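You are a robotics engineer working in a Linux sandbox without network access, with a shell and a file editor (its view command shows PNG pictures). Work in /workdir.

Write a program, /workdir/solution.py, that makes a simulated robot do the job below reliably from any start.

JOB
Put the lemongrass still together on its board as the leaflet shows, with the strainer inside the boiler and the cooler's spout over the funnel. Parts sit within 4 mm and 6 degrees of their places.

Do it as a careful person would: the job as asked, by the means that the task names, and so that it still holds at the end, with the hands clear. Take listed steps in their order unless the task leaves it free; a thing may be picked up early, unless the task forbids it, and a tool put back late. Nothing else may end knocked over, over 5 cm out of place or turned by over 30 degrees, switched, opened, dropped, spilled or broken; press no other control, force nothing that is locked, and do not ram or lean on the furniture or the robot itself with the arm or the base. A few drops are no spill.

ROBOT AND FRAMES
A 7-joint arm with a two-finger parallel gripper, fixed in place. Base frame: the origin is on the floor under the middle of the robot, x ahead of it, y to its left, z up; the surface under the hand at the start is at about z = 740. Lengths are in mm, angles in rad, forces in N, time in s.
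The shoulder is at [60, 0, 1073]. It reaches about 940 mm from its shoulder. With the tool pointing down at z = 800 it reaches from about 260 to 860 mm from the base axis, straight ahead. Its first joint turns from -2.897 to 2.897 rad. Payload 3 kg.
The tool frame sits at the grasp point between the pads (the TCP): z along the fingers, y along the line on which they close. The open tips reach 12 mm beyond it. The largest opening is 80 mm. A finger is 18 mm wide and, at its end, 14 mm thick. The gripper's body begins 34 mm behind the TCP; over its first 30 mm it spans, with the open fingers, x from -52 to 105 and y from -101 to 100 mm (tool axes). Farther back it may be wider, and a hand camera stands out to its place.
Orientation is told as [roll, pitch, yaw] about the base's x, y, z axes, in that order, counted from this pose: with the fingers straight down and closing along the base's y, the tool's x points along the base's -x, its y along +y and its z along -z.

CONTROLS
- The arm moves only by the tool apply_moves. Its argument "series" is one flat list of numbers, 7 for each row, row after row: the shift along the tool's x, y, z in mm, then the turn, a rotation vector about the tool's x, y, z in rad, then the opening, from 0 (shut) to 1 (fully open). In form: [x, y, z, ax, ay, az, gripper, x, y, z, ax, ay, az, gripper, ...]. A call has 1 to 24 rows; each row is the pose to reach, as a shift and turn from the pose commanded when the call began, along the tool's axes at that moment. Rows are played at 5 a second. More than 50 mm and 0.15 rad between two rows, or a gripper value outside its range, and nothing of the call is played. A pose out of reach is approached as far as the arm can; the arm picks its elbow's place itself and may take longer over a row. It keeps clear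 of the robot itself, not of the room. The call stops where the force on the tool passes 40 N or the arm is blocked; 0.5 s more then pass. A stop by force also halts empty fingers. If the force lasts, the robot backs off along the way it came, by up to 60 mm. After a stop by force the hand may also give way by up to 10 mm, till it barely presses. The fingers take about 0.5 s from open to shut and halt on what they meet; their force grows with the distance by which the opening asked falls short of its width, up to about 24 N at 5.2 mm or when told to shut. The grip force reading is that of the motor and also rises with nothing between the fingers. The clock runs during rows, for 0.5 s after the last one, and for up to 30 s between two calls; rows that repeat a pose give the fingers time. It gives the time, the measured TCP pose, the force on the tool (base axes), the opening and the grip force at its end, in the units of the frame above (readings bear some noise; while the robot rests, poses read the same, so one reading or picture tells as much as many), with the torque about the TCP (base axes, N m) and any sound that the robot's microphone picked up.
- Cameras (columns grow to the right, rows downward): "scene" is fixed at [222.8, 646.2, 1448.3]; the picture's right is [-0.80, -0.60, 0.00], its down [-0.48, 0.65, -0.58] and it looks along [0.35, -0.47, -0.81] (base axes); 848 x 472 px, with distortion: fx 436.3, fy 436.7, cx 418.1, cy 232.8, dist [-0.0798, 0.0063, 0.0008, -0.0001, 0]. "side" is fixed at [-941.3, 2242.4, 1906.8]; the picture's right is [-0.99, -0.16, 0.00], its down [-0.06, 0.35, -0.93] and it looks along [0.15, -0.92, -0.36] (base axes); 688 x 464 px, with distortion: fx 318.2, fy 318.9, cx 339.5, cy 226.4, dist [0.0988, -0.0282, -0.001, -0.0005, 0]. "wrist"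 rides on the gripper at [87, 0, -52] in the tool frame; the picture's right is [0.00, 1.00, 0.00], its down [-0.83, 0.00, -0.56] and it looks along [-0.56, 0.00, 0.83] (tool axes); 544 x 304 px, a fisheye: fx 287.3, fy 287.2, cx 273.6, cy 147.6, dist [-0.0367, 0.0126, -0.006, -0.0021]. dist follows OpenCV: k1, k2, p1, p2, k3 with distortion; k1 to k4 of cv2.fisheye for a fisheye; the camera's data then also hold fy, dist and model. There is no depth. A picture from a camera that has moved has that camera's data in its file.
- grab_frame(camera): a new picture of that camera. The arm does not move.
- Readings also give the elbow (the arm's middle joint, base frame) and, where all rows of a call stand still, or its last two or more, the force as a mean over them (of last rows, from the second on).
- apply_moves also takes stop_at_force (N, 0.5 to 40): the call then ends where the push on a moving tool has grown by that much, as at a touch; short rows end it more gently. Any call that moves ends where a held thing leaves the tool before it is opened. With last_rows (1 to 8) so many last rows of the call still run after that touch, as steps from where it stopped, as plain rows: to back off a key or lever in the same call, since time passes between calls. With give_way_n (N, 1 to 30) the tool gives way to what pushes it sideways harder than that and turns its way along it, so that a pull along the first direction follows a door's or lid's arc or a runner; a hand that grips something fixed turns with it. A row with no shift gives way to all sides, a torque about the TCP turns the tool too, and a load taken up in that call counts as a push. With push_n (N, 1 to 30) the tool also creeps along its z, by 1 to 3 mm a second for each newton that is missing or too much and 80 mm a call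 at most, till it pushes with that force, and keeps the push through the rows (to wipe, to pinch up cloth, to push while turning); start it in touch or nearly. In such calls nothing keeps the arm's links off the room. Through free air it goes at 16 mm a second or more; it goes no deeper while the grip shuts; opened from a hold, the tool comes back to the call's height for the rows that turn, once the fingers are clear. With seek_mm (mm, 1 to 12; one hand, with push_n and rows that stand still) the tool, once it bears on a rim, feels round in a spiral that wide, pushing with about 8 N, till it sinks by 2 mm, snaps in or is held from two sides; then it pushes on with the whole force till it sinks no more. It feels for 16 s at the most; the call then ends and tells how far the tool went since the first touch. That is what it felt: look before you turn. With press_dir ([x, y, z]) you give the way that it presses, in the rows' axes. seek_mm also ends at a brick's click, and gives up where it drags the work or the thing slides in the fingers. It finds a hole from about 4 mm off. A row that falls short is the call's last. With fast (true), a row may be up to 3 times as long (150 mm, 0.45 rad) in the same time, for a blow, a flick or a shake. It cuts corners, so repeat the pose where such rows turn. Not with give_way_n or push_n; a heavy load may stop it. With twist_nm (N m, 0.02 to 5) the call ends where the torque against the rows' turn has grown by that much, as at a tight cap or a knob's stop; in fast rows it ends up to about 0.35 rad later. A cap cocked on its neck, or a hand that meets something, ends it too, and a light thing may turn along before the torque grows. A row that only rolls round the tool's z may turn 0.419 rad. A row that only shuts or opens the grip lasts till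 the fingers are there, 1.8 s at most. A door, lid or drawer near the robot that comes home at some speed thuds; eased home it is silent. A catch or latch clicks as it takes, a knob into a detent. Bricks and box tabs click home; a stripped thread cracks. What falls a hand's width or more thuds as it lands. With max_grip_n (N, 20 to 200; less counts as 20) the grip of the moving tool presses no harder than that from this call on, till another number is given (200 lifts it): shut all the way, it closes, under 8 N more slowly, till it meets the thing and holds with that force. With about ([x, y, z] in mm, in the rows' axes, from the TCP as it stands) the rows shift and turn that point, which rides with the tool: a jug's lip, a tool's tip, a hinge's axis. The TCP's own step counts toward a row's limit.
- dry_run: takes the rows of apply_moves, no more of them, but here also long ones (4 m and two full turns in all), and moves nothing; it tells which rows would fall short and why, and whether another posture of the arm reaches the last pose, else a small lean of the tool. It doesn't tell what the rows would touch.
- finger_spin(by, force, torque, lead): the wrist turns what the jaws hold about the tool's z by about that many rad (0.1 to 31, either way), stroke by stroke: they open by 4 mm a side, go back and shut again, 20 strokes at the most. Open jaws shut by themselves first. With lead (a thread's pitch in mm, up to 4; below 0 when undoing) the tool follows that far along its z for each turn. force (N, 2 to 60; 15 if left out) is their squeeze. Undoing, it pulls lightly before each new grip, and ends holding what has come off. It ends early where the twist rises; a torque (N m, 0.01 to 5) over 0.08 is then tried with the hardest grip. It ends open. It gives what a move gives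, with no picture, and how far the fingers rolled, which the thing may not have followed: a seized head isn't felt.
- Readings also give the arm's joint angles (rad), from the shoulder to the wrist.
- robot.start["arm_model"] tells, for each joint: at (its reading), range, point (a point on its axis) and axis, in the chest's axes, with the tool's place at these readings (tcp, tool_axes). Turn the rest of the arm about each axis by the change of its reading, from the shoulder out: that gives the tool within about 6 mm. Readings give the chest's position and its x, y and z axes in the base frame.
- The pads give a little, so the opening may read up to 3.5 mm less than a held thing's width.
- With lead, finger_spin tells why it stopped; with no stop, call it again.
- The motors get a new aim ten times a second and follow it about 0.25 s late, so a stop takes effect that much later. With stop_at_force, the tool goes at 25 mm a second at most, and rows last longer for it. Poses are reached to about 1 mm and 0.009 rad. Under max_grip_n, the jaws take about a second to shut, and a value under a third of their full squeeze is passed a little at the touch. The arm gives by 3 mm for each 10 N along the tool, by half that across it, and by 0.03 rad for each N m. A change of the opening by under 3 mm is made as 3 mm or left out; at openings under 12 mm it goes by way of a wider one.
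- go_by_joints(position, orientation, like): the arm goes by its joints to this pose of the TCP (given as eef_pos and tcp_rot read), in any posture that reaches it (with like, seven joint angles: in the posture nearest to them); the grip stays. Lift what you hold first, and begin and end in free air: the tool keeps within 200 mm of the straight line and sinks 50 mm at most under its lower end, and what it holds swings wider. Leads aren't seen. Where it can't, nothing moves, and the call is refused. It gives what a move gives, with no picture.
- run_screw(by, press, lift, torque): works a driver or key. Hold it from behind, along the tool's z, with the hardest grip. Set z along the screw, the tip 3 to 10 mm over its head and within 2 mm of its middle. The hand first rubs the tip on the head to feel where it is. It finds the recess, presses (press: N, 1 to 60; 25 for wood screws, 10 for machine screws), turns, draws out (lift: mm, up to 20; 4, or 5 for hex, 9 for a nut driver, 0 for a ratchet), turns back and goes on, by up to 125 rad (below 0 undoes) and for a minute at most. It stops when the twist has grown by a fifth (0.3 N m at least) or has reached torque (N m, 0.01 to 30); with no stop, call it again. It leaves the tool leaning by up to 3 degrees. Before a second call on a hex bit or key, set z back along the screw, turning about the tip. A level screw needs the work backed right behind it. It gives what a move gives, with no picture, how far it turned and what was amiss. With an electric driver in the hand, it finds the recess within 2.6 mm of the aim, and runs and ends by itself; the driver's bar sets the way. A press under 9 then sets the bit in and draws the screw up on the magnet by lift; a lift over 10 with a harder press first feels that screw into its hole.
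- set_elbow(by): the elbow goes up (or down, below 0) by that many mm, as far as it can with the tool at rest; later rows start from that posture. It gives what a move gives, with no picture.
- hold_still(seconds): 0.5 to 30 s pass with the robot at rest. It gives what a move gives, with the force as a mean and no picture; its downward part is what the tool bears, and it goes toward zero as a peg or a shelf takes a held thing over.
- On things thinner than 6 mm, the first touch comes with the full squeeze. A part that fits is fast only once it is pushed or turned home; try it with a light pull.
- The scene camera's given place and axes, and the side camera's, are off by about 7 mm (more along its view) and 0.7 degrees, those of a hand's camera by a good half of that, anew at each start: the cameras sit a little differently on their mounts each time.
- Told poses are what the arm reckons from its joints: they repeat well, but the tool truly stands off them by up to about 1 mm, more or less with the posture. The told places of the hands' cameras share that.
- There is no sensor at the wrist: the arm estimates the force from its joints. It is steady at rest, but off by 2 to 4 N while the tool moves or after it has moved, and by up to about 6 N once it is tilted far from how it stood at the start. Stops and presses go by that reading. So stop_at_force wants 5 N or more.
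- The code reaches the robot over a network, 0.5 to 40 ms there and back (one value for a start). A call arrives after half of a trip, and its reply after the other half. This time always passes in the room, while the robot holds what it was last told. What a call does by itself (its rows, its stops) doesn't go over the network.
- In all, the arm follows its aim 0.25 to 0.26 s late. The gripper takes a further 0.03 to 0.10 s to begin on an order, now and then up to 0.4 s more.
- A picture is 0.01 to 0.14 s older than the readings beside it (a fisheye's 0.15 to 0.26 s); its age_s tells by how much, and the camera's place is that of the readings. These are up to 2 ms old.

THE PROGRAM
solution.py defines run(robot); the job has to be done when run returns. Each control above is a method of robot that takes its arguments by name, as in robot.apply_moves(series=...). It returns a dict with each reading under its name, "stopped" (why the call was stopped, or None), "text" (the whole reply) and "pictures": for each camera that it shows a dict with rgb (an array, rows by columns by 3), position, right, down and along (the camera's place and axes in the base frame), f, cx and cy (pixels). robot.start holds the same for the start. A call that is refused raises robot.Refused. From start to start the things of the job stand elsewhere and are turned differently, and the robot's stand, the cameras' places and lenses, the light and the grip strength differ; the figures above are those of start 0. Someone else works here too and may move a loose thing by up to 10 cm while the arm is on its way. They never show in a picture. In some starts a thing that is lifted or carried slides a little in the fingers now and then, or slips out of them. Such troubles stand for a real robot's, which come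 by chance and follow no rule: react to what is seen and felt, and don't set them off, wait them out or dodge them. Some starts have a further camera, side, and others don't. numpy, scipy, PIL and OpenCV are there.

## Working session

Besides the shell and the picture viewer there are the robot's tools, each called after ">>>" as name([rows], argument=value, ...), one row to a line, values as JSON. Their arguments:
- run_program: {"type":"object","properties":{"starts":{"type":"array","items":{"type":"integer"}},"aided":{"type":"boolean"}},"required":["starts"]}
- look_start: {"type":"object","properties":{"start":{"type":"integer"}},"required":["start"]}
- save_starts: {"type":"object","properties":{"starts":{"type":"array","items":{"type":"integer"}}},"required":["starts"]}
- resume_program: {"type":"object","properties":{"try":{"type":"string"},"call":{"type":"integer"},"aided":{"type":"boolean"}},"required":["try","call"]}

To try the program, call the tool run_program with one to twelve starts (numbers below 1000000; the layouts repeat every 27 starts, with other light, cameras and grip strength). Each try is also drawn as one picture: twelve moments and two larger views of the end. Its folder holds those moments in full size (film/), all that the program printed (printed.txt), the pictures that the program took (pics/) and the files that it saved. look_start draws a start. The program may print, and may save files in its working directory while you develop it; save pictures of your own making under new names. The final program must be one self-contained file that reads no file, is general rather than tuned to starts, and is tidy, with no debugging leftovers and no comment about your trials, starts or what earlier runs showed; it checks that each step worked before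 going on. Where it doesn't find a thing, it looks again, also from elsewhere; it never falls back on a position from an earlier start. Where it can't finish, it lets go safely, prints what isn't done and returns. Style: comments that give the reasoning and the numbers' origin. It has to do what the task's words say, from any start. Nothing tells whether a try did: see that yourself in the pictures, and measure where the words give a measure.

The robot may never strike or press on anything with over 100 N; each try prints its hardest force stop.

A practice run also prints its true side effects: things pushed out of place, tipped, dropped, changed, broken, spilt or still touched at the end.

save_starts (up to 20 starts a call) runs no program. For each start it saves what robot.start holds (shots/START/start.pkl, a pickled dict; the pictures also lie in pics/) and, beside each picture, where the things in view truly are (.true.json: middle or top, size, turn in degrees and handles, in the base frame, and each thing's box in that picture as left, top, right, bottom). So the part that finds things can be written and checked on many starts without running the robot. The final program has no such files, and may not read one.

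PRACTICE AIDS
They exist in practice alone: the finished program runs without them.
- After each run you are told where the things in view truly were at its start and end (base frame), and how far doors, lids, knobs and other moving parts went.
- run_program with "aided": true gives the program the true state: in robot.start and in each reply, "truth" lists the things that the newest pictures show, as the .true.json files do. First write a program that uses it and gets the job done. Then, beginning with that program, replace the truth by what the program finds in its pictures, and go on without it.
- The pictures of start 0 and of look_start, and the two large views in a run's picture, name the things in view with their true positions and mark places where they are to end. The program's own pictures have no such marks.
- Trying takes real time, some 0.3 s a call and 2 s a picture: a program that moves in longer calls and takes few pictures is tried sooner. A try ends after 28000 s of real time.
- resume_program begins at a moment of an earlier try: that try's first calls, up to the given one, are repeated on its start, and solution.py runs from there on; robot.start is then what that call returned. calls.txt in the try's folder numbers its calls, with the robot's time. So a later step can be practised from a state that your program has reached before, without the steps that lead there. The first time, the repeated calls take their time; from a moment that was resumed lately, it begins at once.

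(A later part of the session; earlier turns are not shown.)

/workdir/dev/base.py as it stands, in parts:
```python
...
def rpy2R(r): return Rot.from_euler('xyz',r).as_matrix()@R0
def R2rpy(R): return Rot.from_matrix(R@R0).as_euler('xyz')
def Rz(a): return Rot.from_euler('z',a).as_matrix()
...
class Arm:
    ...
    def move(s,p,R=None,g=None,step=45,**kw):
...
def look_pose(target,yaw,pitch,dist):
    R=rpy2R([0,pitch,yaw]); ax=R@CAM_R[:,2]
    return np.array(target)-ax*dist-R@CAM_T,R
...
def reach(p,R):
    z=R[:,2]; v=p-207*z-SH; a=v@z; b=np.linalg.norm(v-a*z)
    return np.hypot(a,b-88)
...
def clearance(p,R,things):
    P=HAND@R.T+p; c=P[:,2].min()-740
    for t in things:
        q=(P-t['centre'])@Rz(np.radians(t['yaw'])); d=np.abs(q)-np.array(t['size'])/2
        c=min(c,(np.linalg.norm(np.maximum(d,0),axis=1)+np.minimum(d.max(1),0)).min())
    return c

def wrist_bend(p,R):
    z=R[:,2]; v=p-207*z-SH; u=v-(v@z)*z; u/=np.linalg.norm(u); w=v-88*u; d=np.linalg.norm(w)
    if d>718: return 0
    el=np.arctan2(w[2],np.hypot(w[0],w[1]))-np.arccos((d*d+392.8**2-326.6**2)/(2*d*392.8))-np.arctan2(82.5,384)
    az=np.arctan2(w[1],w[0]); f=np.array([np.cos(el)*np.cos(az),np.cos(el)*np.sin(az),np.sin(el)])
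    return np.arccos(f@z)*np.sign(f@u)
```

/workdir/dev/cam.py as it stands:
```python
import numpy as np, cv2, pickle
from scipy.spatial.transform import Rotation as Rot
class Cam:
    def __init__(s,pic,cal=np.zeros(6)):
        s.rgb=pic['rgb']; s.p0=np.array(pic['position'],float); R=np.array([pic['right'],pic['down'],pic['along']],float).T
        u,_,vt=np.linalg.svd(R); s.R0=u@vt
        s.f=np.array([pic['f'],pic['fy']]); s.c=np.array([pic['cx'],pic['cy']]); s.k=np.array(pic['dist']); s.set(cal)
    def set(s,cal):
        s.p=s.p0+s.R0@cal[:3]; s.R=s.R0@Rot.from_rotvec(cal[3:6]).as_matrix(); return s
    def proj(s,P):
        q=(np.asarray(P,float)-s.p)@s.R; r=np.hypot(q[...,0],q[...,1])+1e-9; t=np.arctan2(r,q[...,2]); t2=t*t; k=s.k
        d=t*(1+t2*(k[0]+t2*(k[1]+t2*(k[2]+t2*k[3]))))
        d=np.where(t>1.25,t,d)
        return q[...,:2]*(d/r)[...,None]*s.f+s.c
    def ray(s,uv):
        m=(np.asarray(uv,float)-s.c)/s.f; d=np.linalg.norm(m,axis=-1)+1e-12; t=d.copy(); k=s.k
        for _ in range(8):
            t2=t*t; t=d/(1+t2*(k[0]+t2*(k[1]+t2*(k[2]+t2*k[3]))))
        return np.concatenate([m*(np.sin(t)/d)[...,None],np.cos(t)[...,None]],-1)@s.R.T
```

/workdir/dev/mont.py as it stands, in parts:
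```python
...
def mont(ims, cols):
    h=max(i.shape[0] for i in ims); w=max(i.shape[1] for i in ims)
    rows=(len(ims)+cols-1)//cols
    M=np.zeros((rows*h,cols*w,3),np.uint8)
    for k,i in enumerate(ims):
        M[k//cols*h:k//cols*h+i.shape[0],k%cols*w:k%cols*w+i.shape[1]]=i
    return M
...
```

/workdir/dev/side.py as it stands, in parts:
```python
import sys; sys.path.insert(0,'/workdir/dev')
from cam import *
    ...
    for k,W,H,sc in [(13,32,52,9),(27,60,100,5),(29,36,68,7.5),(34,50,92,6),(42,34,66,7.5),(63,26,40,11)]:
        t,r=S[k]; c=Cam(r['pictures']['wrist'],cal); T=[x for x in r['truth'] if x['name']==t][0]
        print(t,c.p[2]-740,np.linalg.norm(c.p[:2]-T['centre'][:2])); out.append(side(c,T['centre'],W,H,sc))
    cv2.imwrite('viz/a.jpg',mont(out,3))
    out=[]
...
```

>>> run_program(starts=[20])

```text
start 20: the program ran to its end; ended at 31 s after 40 calls; force stops 0; side effects: none; picture: runs/007_start20/film.png
truly, at the start (base frame, mm): still board middle [341.0, 431.0, 799.0], turned -51.0 degrees; spirit lamp middle [339.0, 774.0, 758.0], turned 67.0 degrees; black pot stand middle [9.0, 590.0, 764.0], turned 33.0 degrees; copper boiler middle [195.0, 645.0, 780.0], turned 21.0 degrees; lemongrass strainer middle [62.0, 747.0, 771.0], turned 81.0 degrees; copper dome middle [188.0, 838.0, 781.0], turned 37.0 degrees; amber bottle middle [202.0, 383.0, 769.0], turned -163.0 degrees; small funnel middle [343.0, 225.0, 758.0], turned 32.0 degrees; copper cooler middle [477.0, 178.0, 791.0], turned 174.0 degrees; copper pipe middle [499.0, 477.0, 769.0], turned -11.0 degrees; thermometer middle [700.0, 344.0, 756.0], turned -87.0 degrees; leaflet middle [615.0, 626.0, 873.0], turned -41.0 degrees
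truly, at the end (base frame, mm): still board middle [341.0, 431.0, 799.0], turned -51.0 degrees; spirit lamp middle [339.0, 774.0, 758.0], turned 67.0 degrees; black pot stand middle [9.0, 590.0, 764.0], turned 33.0 degrees; copper boiler middle [195.0, 645.0, 780.0], turned 21.0 degrees; lemongrass strainer middle [62.0, 747.0, 771.0], turned 81.0 degrees; copper dome middle [188.0, 838.0, 781.0], turned 37.0 degrees; amber bottle middle [202.0, 383.0, 769.0], turned -163.0 degrees; small funnel middle [343.0, 225.0, 758.0], turned 32.0 degrees; copper cooler middle [477.0, 178.0, 791.0], turned 174.0 degrees; copper pipe middle [499.0, 477.0, 769.0], turned -11.0 degrees; thermometer middle [700.0, 344.0, 756.0], turned -87.0 degrees; drilled block middle [626.0, 272.0, 748.0], turned -45.0 degrees
int angles: [1.194, -0.284, -0.386, 2.203, -0.113, 1.203, -0.707]
elbow: [82.7, -26.0, 1398.0]
joints allow a turn about the tool's z of: [2.793, -3.665]
chest position: [0.2, -0.2, 1073.1]
chest axes: [[1.0, 0.0, 0.0], [0.0, 1.0, 0.0], [0.0, 0.0, 1.0]]
t: 25.7
eef_pos: [400.0, 330.3, 1130.3]
tcp_rot: [-0.002, -0.002, 1.569]
contact_force: [0.9, -0.1, -0.7]
mean force: [0.84, -0.08, -0.72]
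moment: [0.0, -0.11, -0.08]
width: 24.1
grasp_force: 0.1
joint angles: [1.194, -0.284, -0.386, 2.203, -0.113, 1.203, -0.707]
elbow: [82.7, -26.0, 1398.0]
joints allow a turn about the tool's z of: [2.793, -3.665]
chest position: [0.2, -0.2, 1073.1]
chest axes: [[1.0, 0.0, 0.0], [0.0, 1.0, 0.0], [0.0, 0.0, 1.0]]
t: 27.2
eef_pos: [400.0, 330.3, 1130.3]
tcp_rot: [-0.002, -0.002, 1.569]
contact_force: [0.8, -0.1, -0.7]
mean force: [0.84, -0.08, -0.73]
moment: [-0.02, -0.08, -0.09]
width: 12.0
grasp_force: 0.2
joint angles: [1.194, -0.284, -0.386, 2.203, -0.113, 1.203, -0.707]
elbow: [82.7, -26.0, 1398.0]
joints allow a turn about the tool's z of: [2.793, -3.665]
chest position: [0.2, -0.2, 1073.1]
chest axes: [[1.0, 0.0, 0.0], [0.0, 1.0, 0.0], [0.0, 0.0, 1.0]]
t: 28.9
eef_pos: [400.0, 330.3, 1130.3]
tcp_rot: [-0.002, -0.002, 1.569]
contact_force: [0.9, -0.1, -0.7]
mean force: [0.84, -0.09, -0.71]
moment: [-0.03, -0.1, -0.09]
width: 3.9
grasp_force: 0.0
joint angles: [1.194, -0.284, -0.386, 2.203, -0.113, 1.203, -0.707]
elbow: [82.7, -26.0, 1398.0]
joints allow a turn about the tool's z of: [2.793, -3.665]
chest position: [0.2, -0.2, 1073.1]
chest axes: [[1.0, 0.0, 0.0], [0.0, 1.0, 0.0], [0.0, 0.0, 1.0]]
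t: 30.4
eef_pos: [400.0, 330.3, 1130.3]
tcp_rot: [-0.002, -0.002, 1.569]
contact_force: [0.9, -0.1, -0.7]
mean force: [0.83, -0.07, -0.7]
moment: [-0.03, -0.1, -0.08]
width: 0.0
grasp_force: 18.1
joint angles: [1.194, -0.284, -0.386, 2.203, -0.113, 1.203, -0.707]
elbow: [82.7, -26.0, 1398.0]
joints allow a turn about the tool's z of: [2.793, -3.665]
chest position: [0.2, -0.2, 1073.1]
chest axes: [[1.0, 0.0, 0.0], [0.0, 1.0, 0.0], [0.0, 0.0, 1.0]]
t: 31.3
eef_pos: [400.0, 330.3, 1130.3]
tcp_rot: [-0.002, -0.002, 1.569]
contact_force: [0.8, 0.0, -0.7]
moment: [-0.02, -0.1, -0.07]
width: 0.0
grasp_force: 18.7
joint angles: [1.194, -0.284, -0.386, 2.203, -0.113, 1.203, -0.707]
elbow: [82.7, -26.0, 1398.0]
out of reach, approached as far as the arm can: row 1
chest position: [0.2, -0.2, 1073.1]
chest axes: [[1.0, 0.0, 0.0], [0.0, 1.0, 0.0], [0.0, 0.0, 1.0]]
every row is in reach
```

```bash
cd /workdir; python3 - <<'E'
import sys; sys.path.insert(0,'/workdir/dev')
from cam import *; from base import rpy2R; from mont import mont
out,G=pickle.load(open('runs/007_start20/shots.pkl','rb'))
ims=[]
for k,(p,e,r) in enumerate(out):
    if k==1: continue
    pic=r['pictures']['scene']; R=rpy2R(e); p=np.array(p)
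    Rc=np.array([pic['right'],pic['down'],pic['along']]); K=np.array([[pic['f'],0,pic['cx']],[0,pic['fy'],pic['cy']],[0,0,1]])
    sc=2.3; xs=np.arange(-140,140,1/sc); zs=np.arange(-170,30,1/sc)
    u=R[:,0] if k!=2 else R[:,1]
    P=p+xs[None,:,None]*u+zs[:,None,None]*R[:,2]
    q=(P-pic['position'])@Rc.T
    m=cv2.projectPoints(q.reshape(-1,3),np.zeros(3),np.zeros(3),K,np.array(pic['dist']))[0].reshape(*P.shape[:2],2).astype(np.float32)
    im=cv2.remap(pic['rgb'][:,:,::-1],m[...,0],m[...,1],cv2.INTER_CUBIC); g=im.copy()
    for x in range(-140,140,20): X=int((x+140)*sc); cv2.line(g,(X,0),(X,999),(0,255,0) if x else (0,0,255)); cv2.putText(im,str(x),(X-10,12),0,0.4,(255,0,0))
    for z in range(-160,30,20): Y=int((z+170)*sc); cv2.line(g,(0,Y),(999,Y),(0,255,0) if z else (0,0,255)); cv2.putText(im,str(z),(0,Y),0,0.4,(255,0,0))
    ims.append(cv2.addWeighted(im,0.7,g,0.3,0))
for t,r in G[0:6:2]: ims.append(cv2.resize(r['pictures']['wrist']['rgb'][:,:,::-1],(644,360)))
cv2.imwrite('viz/a.jpg',mont(ims,3))
E
```

```text
(no output)
```

View /workdir/viz/a.jpg

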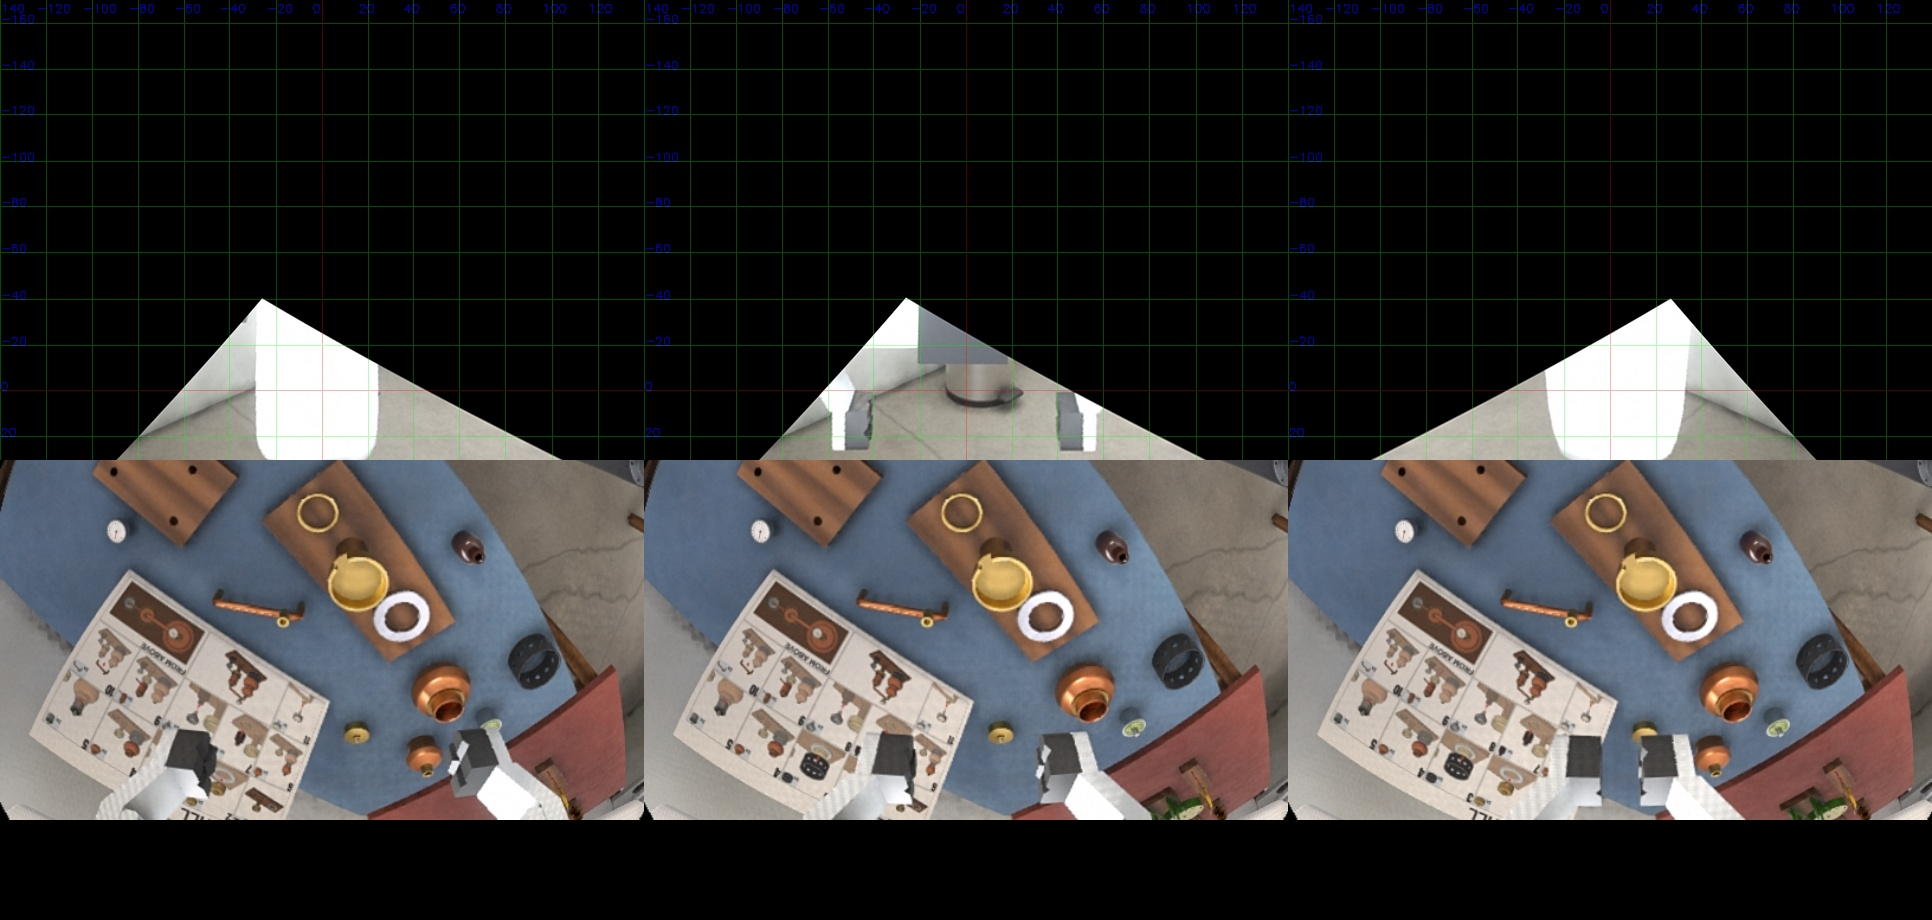

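```bash
cd /workdir; (cat dev/base.py; cat <<'E'
def run(robot):
    a=Arm(robot)
    sc=robot.start['pictures']['scene']; C=np.array(sc['position'])
    out=[]
    d=np.array(sc['along'])-0.22*np.array(sc['down']); d/=np.linalg.norm(d); print(d)
    z=np.array([0,0,-1.]); z-=d*(d@z); z/=np.linalg.norm(z)
    p=C+d*470+z*70; print(p)
    R=np.array([np.cross(d,z),d,z]).T
    a.move(a.p+[0,0,50])
    for k,ang in enumerate((0,-np.pi/2,np.pi/2)):
        if k==2: a.move(p,R)
        a.move(p,R@Rz(ang)); a.move(p)
        out.append((a.last['eef_pos'],a.last['tcp_rot'],robot.grab_frame(camera='scene')))
    pickle.dump((out,a.shots),open('shots.pkl','wb'))
E
) > solution.py
```

```text
(no output)
```

>>> run_program(starts=[15])

```text
start 15: the program ran to its end; ended at 15 s after 11 calls; force stops 0; side effects: none; picture: runs/008_start15/film.png
truly, at the start (base frame, mm): still board middle [518.0, 469.0, 799.0], turned -42.0 degrees; spirit lamp middle [352.0, 442.0, 758.0], turned -49.0 degrees; black pot stand middle [224.0, 485.0, 764.0], turned 52.0 degrees; copper boiler middle [305.0, 609.0, 780.0], turned 37.0 degrees; lemongrass strainer middle [381.0, 353.0, 771.0], turned -6.0 degrees; copper dome middle [396.0, 734.0, 781.0], turned 122.0 degrees; amber bottle middle [700.0, 310.0, 769.0], turned 38.0 degrees; small funnel middle [770.0, 282.0, 758.0], turned 120.0 degrees; copper cooler middle [628.0, 161.0, 791.0], turned 163.0 degrees; copper pipe middle [892.0, 177.0, 773.0], turned -28.0 degrees; thermometer middle [712.0, 109.0, 756.0], turned 126.0 degrees
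truly, at the end (base frame, mm): still board middle [518.0, 469.0, 799.0], turned -42.0 degrees; spirit lamp middle [352.0, 442.0, 758.0], turned -49.0 degrees; black pot stand middle [224.0, 485.0, 764.0], turned 52.0 degrees; copper boiler middle [305.0, 609.0, 780.0], turned 37.0 degrees; lemongrass strainer middle [381.0, 353.0, 771.0], turned -6.0 degrees; copper dome middle [396.0, 734.0, 781.0], turned 122.0 degrees; amber bottle middle [700.0, 310.0, 769.0], turned 38.0 degrees; small funnel middle [770.0, 282.0, 758.0], turned 120.0 degrees; copper cooler middle [628.0, 161.0, 791.0], turned 163.0 degrees; copper pipe middle [892.0, 177.0, 773.0], turned -28.0 degrees; thermometer middle [712.0, 109.0, 756.0], turned 126.0 degrees
[ 0.51770127  0.7614727  -0.39005733]
[ 631.66830852 -159.18762468 1202.51771397]
```

```bash
cd /workdir; python3 - <<'E'
import sys; sys.path.insert(0,'/workdir/dev')
from cam import *; from base import rpy2R; from mont import mont
out,G=pickle.load(open('runs/008_start15/shots.pkl','rb'))
ims=[]
for k,(p,e,r) in enumerate(out):
    pic=r['pictures']['scene']; R=rpy2R(e); p=np.array(p)
    Rc=np.array([pic['right'],pic['down'],pic['along']]); K=np.array([[pic['f'],0,pic['cx']],[0,pic['fy'],pic['cy']],[0,0,1]])
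    sc=2.3; xs=np.arange(-140,140,1/sc); zs=np.arange(-210,30,1/sc)
    u=R[:,0] if k==0 else R[:,1]
    P=p+xs[None,:,None]*u+zs[:,None,None]*R[:,2]
    q=(P-pic['position'])@Rc.T
    m=cv2.projectPoints(q.reshape(-1,3),np.zeros(3),np.zeros(3),K,np.array(pic['dist']))[0].reshape(*P.shape[:2],2).astype(np.float32)
    im=cv2.remap(pic['rgb'][:,:,::-1],m[...,0],m[...,1],cv2.INTER_CUBIC); g=im.copy()
    for x in range(-140,140,20): X=int((x+140)*sc); cv2.line(g,(X,0),(X,999),(0,255,0) if x else (0,0,255)); cv2.putText(im,str(x),(X-10,12),0,0.4,(255,0,0))
    for z in range(-200,30,20): Y=int((z+210)*sc); cv2.line(g,(0,Y),(999,Y),(0,255,0) if z else (0,0,255)); cv2.putText(im,str(z),(0,Y),0,0.4,(255,0,0))
    ims.append(cv2.addWeighted(im,0.7,g,0.3,0))
cv2.imwrite('viz/a.jpg',mont(ims,3))
E
```

```text
(no output)
```

View /workdir/viz/a.jpg

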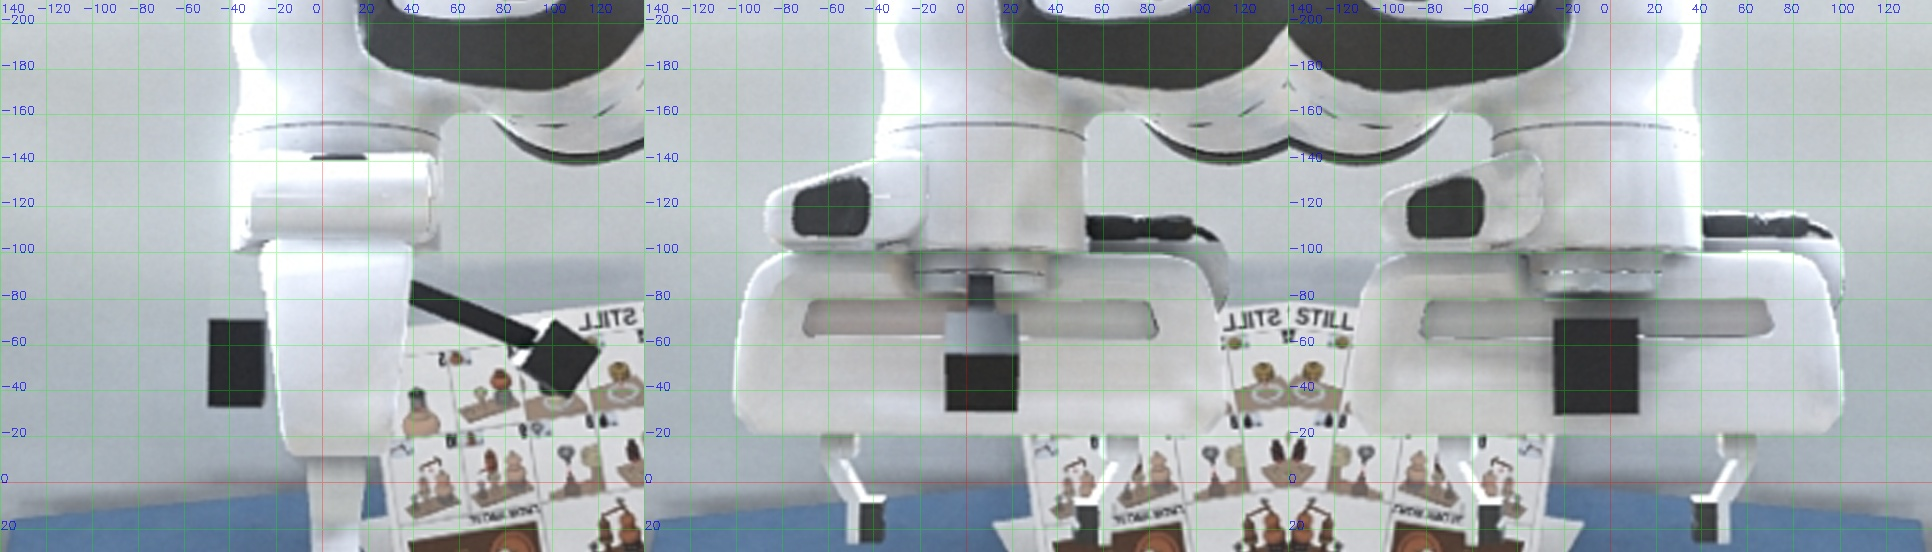

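```bash
cd /workdir; (cat dev/base.py; cat <<'E'
def run(robot):
    a=Arm(robot)
    T={t['name']:t for t in robot.start['truth']}
    def snap(tag):
        r=a.snap(tag); r['arm']={k:a.last[k] for k in('eef_pos','tcp_rot','joint angles','width')}
        for t in r['truth']: T[t['name']]=t
    a.move([a.p[0],a.p[1],1130])
    for r,z,pitch,azs in ((400,1130,0.2,(75,45,15,-15,-45)),(640,1100,0.3,(-35,-5,25,55,85))):
        for az in np.radians(azs):
            a.move([60+r*np.cos(az),r*np.sin(az),z],rpy2R([0,pitch,az])); snap('survey')
    def go(p,R):
        th=list(T.values())
        e0=R2rpy(a.R); e1=R2rpy(R)
        path=[(a.p+(p-a.p)*f,a.R@Rot.from_rotvec(Rot.from_matrix(a.R.T@R).as_rotvec()*f).as_matrix()) for f in np.linspace(0,1,15)]
        ok=all(clearance(*q,th)>10 and wrist_bend(*q)>0.3 for q in path)
        if not ok:
            def hi(q):
                q=q.copy(); r=np.hypot(q[0],q[1]); q[:2]*=min(1,600/r); q[2]=max(q[2],1000); return q
            a.move(a.p+[0,0,max(0,930-a.p[2])]); a.move(hi(a.p),rpy2R([0,0,e0[2]])); a.move(hi(p),rpy2R([0,0,e1[2]])); a.move(p+[0,0,max(0,930-p[2])],R)
        a.move(p,R)
    for n in sorted(T,key=lambda n:-np.arctan2(T[n]['centre'][1],T[n]['centre'][0])):
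        if n in('leaflet','drilled block'): continue
        for dy in ((-0.6,0.6) if n!='still board' else (-1.5,0,1.5,3)):
            t=T[n]; th=list(T.values())
            c=np.array(t['centre']); az=np.arctan2(c[1],c[0]-60); done=False
            D=170+max(t['size'][2]/2,t['size'][0]/3)
            for dd in (0,30,60):
                for pitch in (0,-0.15,-0.3,-0.45,-0.6):
                    p,R=look_pose(c,az+dy,pitch,D+dd)
                    if reach(p,R)<705 and wrist_bend(p,R)>0.3 and min(clearance(p+[0,0,h],R,th) for h in (0,30,60,90,120))>12:
                        go(p,R); snap(n); done=True; break
                if done: break
    pickle.dump(a.shots,open('shots.pkl','wb'))
E
) > solution.py; cp solution.py dev/explore2.py
```

```text
(no output)
```

>>> run_program(starts=[27,28,29,30,31,32,33,34,35,36,37,38], aided=true)

```text
start 27: the program ran to its end; ended at 85 s after 75 calls; force stops 0; side effects: none; picture: runs/009_start27/film.png
truly, at the start (base frame, mm): still board middle [653.0, 249.0, 799.0], turned -31.0 degrees; spirit lamp middle [590.0, 92.0, 758.0], turned 11.0 degrees; black pot stand middle [267.0, 380.0, 764.0], turned 24.0 degrees; copper boiler middle [446.0, 410.0, 780.0], turned -34.0 degrees; lemongrass strainer middle [561.0, 537.0, 771.0], turned 27.0 degrees; copper dome middle [349.0, 515.0, 781.0], turned 166.0 degrees; amber bottle middle [409.0, 167.0, 769.0], turned 70.0 degrees; small funnel middle [789.0, -179.0, 758.0], turned -13.0 degrees; copper cooler middle [639.0, -4.0, 791.0], turned -168.0 degrees; copper pipe middle [851.0, 59.0, 773.0], turned -40.0 degrees; thermometer middle [921.0, 107.0, 756.0], turned -102.0 degrees
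truly, at the end (base frame, mm): still board middle [653.0, 249.0, 799.0], turned -31.0 degrees; spirit lamp middle [590.0, 92.0, 758.0], turned 11.0 degrees; black pot stand middle [267.0, 380.0, 764.0], turned 24.0 degrees; copper boiler middle [446.0, 410.0, 780.0], turned -34.0 degrees; lemongrass strainer middle [561.0, 537.0, 771.0], turned 27.0 degrees; copper dome middle [349.0, 515.0, 781.0], turned 166.0 degrees; amber bottle middle [409.0, 167.0, 769.0], turned 70.0 degrees; small funnel middle [789.0, -179.0, 758.0], turned -13.0 degrees; copper cooler middle [639.0, -4.0, 791.0], turned -168.0 degrees; copper pipe middle [851.0, 59.0, 773.0], turned -40.0 degrees; thermometer middle [921.0, 107.0, 756.0], turned -102.0 degrees; drilled block middle [824.0, 29.0, 748.0], turned -40.0 degrees; leaflet middle [934.0, 344.0, 873.0], turned -48.0 degrees
ition: [0.2, -0.0, 1072.9]
chest axes: [[1.0, 0.0, 0.0], [0.0, 1.0, 0.0], [0.0, 0.0, 1.0]]
SHORT [608.10172791  17.45350122 922.1362    ] t: 82.7
eef_pos: [636.2, 179.3, 912.9]
tcp_rot: [0.0, -0.002, -1.595]
contact_force: [1.4, 1.6, -1.3]
moment: [-0.11, 0.13, -0.01]
width: 80.0
grasp_force: 0.0
joint angles: [-0.836, 1.723, 1.761, 1.902, -1.656, 1.799, -3.648]
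elbow: [331.2, -179.0, 1040.0]
out of reach, approached as far as the arm can: row 1 (row 1: joint 2, 7 at its end (1 is at the shoulder); short by 20.0 mm and 0.122 rad)
joints allow a turn about the tool's z of: [5.585, 0.0]
chest position: [0.2, -0.0, 1072.9]
chest axes: [[1.0, 0.0, 0.0], [0.0, 1.0, 0.0], [0.0, 0.0, 1.0]]
SHORT [607.80826984 -25.02455475 922.1362    ] t: 83.5
eef_pos: [636.3, 179.2, 913.0]
tcp_rot: [0.0, -0.002, -1.595]
contact_force: [1.4, 1.5, -1.2]
moment: [-0.12, 0.11, -0.01]
width: 80.0
grasp_force: 0.0
joint angles: [-0.836, 1.723, 1.761, 1.901, -1.656, 1.799, -3.648]
elbow: [331.2, -179.0, 1040.0]
out of reach, approached as far as the arm can: row 1 (row 1: joint 2, 7 at its end (1 is at the shoulder); short by 13.0 mm and 0.14 rad)
joints allow a turn about the tool's z of: [5.585, 0.0]
chest position: [0.2, -0.0, 1072.9]
chest axes: [[1.0, 0.0, 0.0], [0.0, 1.0, 0.0], [0.0, 0.0, 1.0]]
SHORT [ 776.29581179 -164.80458131  861.8518    ] t: 84.3
eef_pos: [635.9, 176.9, 912.1]
tcp_rot: [0.0, -0.002, -1.595]
contact_force: [0.3, 1.8, -1.4]
moment: [-0.19, 0.02, -0.04]
width: 80.0
grasp_force: 0.1
joint angles: [-0.843, 1.724, 1.758, 1.906, -1.656, 1.798, -3.649]
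elbow: [330.2, -181.0, 1040.1]
out of reach, approached as far as the arm can: row 1 (row 1: joint 2, 7 at its end (1 is at the shoulder); short by 40.0 mm and 0.087 rad)
joints allow a turn about the tool's z of: [5.585, 0.0]
chest position: [0.2, -0.0, 1072.9]
chest axes: [[1.0, 0.0, 0.0], [0.0, 1.0, 0.0], [0.0, 0.0, 1.0]]
SHORT [ 771.16585382 -185.69697993  861.8518    ] t: 85.2
eef_pos: [634.8, 176.6, 912.3]
tcp_rot: [0.01, -0.007, -1.595]
contact_force: [0.7, 0.5, -1.5]
moment: [-0.06, 0.05, -0.05]
width: 80.0
grasp_force: 0.1
joint angles: [-0.848, 1.721, 1.754, 1.918, -1.665, 1.794, -3.644]
elbow: [329.1, -182.3, 1041.0]
out of reach, approached as far as the arm can: row 1 (row 1: joint 2, 7 at its end (1 is at the shoulder); short by 28.0 mm and 0.14 rad)
joints allow a turn about the tool's z of: [5.585, 0.0]
chest position: [0.2, -0.0, 1072.9]
chest axes: [[1.0, 0.0, 0.0], [0.0, 1.0, 0.0], [0.0, 0.0, 1.0]]

start 28: the program ran to its end; ended at 93 s after 71 calls; force stops 0; side effects: none; picture: runs/009_start28/film.png
truly, at the start (base frame, mm): still board middle [621.0, 244.0, 799.0], turned -121.0 degrees; spirit lamp middle [372.0, 233.0, 758.0], turned -63.0 degrees; black pot stand middle [302.0, 337.0, 764.0], turned 102.0 degrees; copper boiler middle [452.0, 416.0, 780.0], turned 21.0 degrees; lemongrass strainer middle [218.0, 566.0, 771.0], turned -130.0 degrees; copper dome middle [499.0, 642.0, 781.0], turned -93.0 degrees; amber bottle middle [723.0, 36.0, 769.0], turned 168.0 degrees; small funnel middle [901.0, 231.0, 758.0], turned -153.0 degrees; copper cooler middle [832.0, -111.0, 791.0], turned -55.0 degrees; copper pipe middle [889.0, 97.0, 773.0], turned -48.0 degrees; thermometer middle [771.0, 184.0,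 756.0], turned 74.0 degrees; drilled block middle [859.0, 71.0, 748.0], turned -48.0 degrees
truly, at the end (base frame, mm): still board middle [621.0, 244.0, 799.0], turned -121.0 degrees; spirit lamp middle [372.0, 233.0, 758.0], turned -63.0 degrees; black pot stand middle [302.0, 337.0, 764.0], turned 102.0 degrees; copper boiler middle [452.0, 416.0, 780.0], turned 21.0 degrees; lemongrass strainer middle [218.0, 566.0, 771.0], turned -130.0 degrees; copper dome middle [499.0, 642.0, 781.0], turned -93.0 degrees; amber bottle middle [723.0, 36.0, 769.0], turned 168.0 degrees; small funnel middle [901.0, 231.0, 758.0], turned -153.0 degrees; copper cooler middle [832.0, -111.0, 791.0], turned -55.0 degrees; copper pipe middle [889.0, 97.0, 773.0], turned -48.0 degrees; thermometer middle [771.0, 184.0, 756.0], turned 74.0 degrees; drilled block middle [859.0, 71.0, 748.0], turned -48.0 degrees

start 29: the program ran to its end; ended at 84 s after 81 calls; force stops 0; side effects: none; picture: runs/009_start29/film.png
truly, at the start (base frame, mm): still board middle [640.0, 287.0, 799.0], turned -44.0 degrees; spirit lamp middle [416.0, 249.0, 758.0], turned 9.0 degrees; black pot stand middle [300.0, 525.0, 764.0], turned 22.0 degrees; copper boiler middle [509.0, 533.0, 780.0], turned -42.0 degrees; lemongrass strainer middle [689.0, 419.0, 771.0], turned -124.0 degrees; copper dome middle [369.0, 406.0, 781.0], turned -139.0 degrees; amber bottle middle [493.0, 201.0, 769.0], turned -21.0 degrees; small funnel middle [607.0, 47.0, 758.0], turned 36.0 degrees; copper cooler middle [733.0, -38.0, 791.0], turned -20.0 degrees; copper pipe middle [912.0, 235.0, 769.0], turned -33.0 degrees; thermometer middle [874.0, -72.0, 756.0], turned 146.0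 degrees
truly, at the end (base frame, mm): still board middle [640.0, 287.0, 799.0], turned -44.0 degrees; spirit lamp middle [416.0, 249.0, 758.0], turned 9.0 degrees; black pot stand middle [300.0, 525.0, 764.0], turned 22.0 degrees; copper boiler middle [509.0, 533.0, 780.0], turned -42.0 degrees; lemongrass strainer middle [689.0, 419.0, 771.0], turned -124.0 degrees; copper dome middle [369.0, 406.0, 781.0], turned -139.0 degrees; amber bottle middle [493.0, 201.0, 769.0], turned -21.0 degrees; small funnel middle [607.0, 47.0, 758.0], turned 36.0 degrees; copper cooler middle [733.0, -38.0, 791.0], turned -20.0 degrees; copper pipe middle [912.0, 235.0, 769.0], turned -33.0 degrees; thermometer middle [874.0, -72.0, 756.0], turned 146.0 degrees; drilled block middle [873.0, 95.0, 748.0], turned -45.0 degrees; leaflet middle [875.0, 492.0, 873.0], turned -44.0 degrees
st position: [-0.2, -0.2, 1072.9]
chest axes: [[1.0, 0.0, 0.0], [0.0, 1.0, 0.0], [0.0, 0.0, 1.0]]
SHORT [ 598.91736174  -36.02768119 1000.        ] t: 82.0
eef_pos: [551.0, 228.3, 1000.0]
tcp_rot: [0.007, -0.005, -1.374]
contact_force: [-0.2, 1.4, 0.6]
moment: [-0.14, 0.15, 0.13]
width: 79.9
grasp_force: 0.0
joint angles: [-0.777, 1.723, 1.943, 2.066, -1.539, 1.97, -3.643]
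elbow: [339.9, -166.9, 1055.0]
out of reach, approached as far as the arm can: row 1 (row 1: joint 2, 7 at its end (1 is at the shoulder); short by 28.0 mm and 0.07 rad)
joints allow a turn about the tool's z of: [5.76, 0.0]
chest position: [-0.2, -0.2, 1072.9]
chest axes: [[1.0, 0.0, 0.0], [0.0, 1.0, 0.0], [0.0, 0.0, 1.0]]
SHORT [848.51472674 -51.04213038 930.        ] t: 82.8
eef_pos: [551.8, 227.5, 999.9]
tcp_rot: [0.007, -0.007, -1.372]
contact_force: [-0.7, 1.2, 0.5]
moment: [-0.14, 0.07, 0.12]
width: 79.9
grasp_force: 0.1
joint angles: [-0.777, 1.721, 1.943, 2.065, -1.539, 1.97, -3.646]
elbow: [340.1, -167.8, 1055.0]
out of reach, approached as far as the arm can: row 1 (row 1: joint 2, 7 at its end (1 is at the shoulder); short by 40.0 mm and 0.07 rad)
joints allow a turn about the tool's z of: [5.76, 0.0]
chest position: [-0.2, -0.2, 1072.9]
chest axes: [[1.0, 0.0, 0.0], [0.0, 1.0, 0.0], [0.0, 0.0, 1.0]]
SHORT [848.51472674 -51.04213038 854.3719608 ] t: 83.5
eef_pos: [552.6, 226.2, 999.2]
tcp_rot: [0.007, -0.007, -1.381]
contact_force: [-1.3, 1.9, 0.0]
moment: [-0.26, 0.02, 0.13]
width: 79.9
grasp_force: 0.1
joint angles: [-0.78, 1.721, 1.941, 2.065, -1.539, 1.97, -3.641]
elbow: [339.1, -168.0, 1055.0]
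out of reach, approached as far as the arm can: row 1 (row 1: joint 2, 7 at its end (1 is at the shoulder); short by 42.0 mm and 0.07 rad)
joints allow a turn about the tool's z of: [5.76, 0.0]
chest position: [-0.2, -0.2, 1072.9]
chest axes: [[1.0, 0.0, 0.0], [0.0, 1.0, 0.0], [0.0, 0.0, 1.0]]
SHORT [845.23165996 -88.15902422 854.3719608 ] t: 84.3
eef_pos: [552.6, 226.2, 999.2]
tcp_rot: [0.007, -0.007, -1.381]
contact_force: [-1.2, 1.8, 0.0]
moment: [-0.24, 0.03, 0.13]
width: 79.9
grasp_force: 0.1
joint angles: [-0.78, 1.721, 1.941, 2.065, -1.539, 1.97, -3.641]
elbow: [339.1, -168.0, 1055.0]
out of reach, approached as far as the arm can: row 1 (row 1: joint 2, 7 at its end (1 is at the shoulder); short by 32.0 mm and 0.14 rad)
joints allow a turn about the tool's z of: [5.76, 0.0]
chest position: [-0.2, -0.2, 1072.9]
chest axes: [[1.0, 0.0, 0.0], [0.0, 1.0, 0.0], [0.0, 0.0, 1.0]]

start 30: the program ran to its end; ended at 65 s after 73 calls; force stops 0; side effects: none; picture: runs/009_start30/film.png
truly, at the start (base frame, mm): still board middle [436.0, 387.0, 799.0], turned 137.0 degrees; spirit lamp middle [631.0, 418.0, 758.0], turned 84.0 degrees; black pot stand middle [188.0, 476.0, 764.0], turned 137.0 degrees; copper boiler middle [333.0, 274.0, 780.0], turned 47.0 degrees; lemongrass strainer middle [402.0, 648.0, 771.0], turned 34.0 degrees; copper dome middle [311.0, 687.0, 781.0], turned -40.0 degrees; amber bottle middle [578.0, 50.0, 769.0], turned 75.0 degrees; small funnel middle [400.0, 191.0, 758.0], turned -125.0 degrees; copper cooler middle [711.0, -39.0, 791.0], turned -107.0 degrees; copper pipe middle [646.0, 242.0, 769.0], turned -129.0 degrees; thermometer middle [561.0, 136.0, 756.0], turned -112.0 degrees
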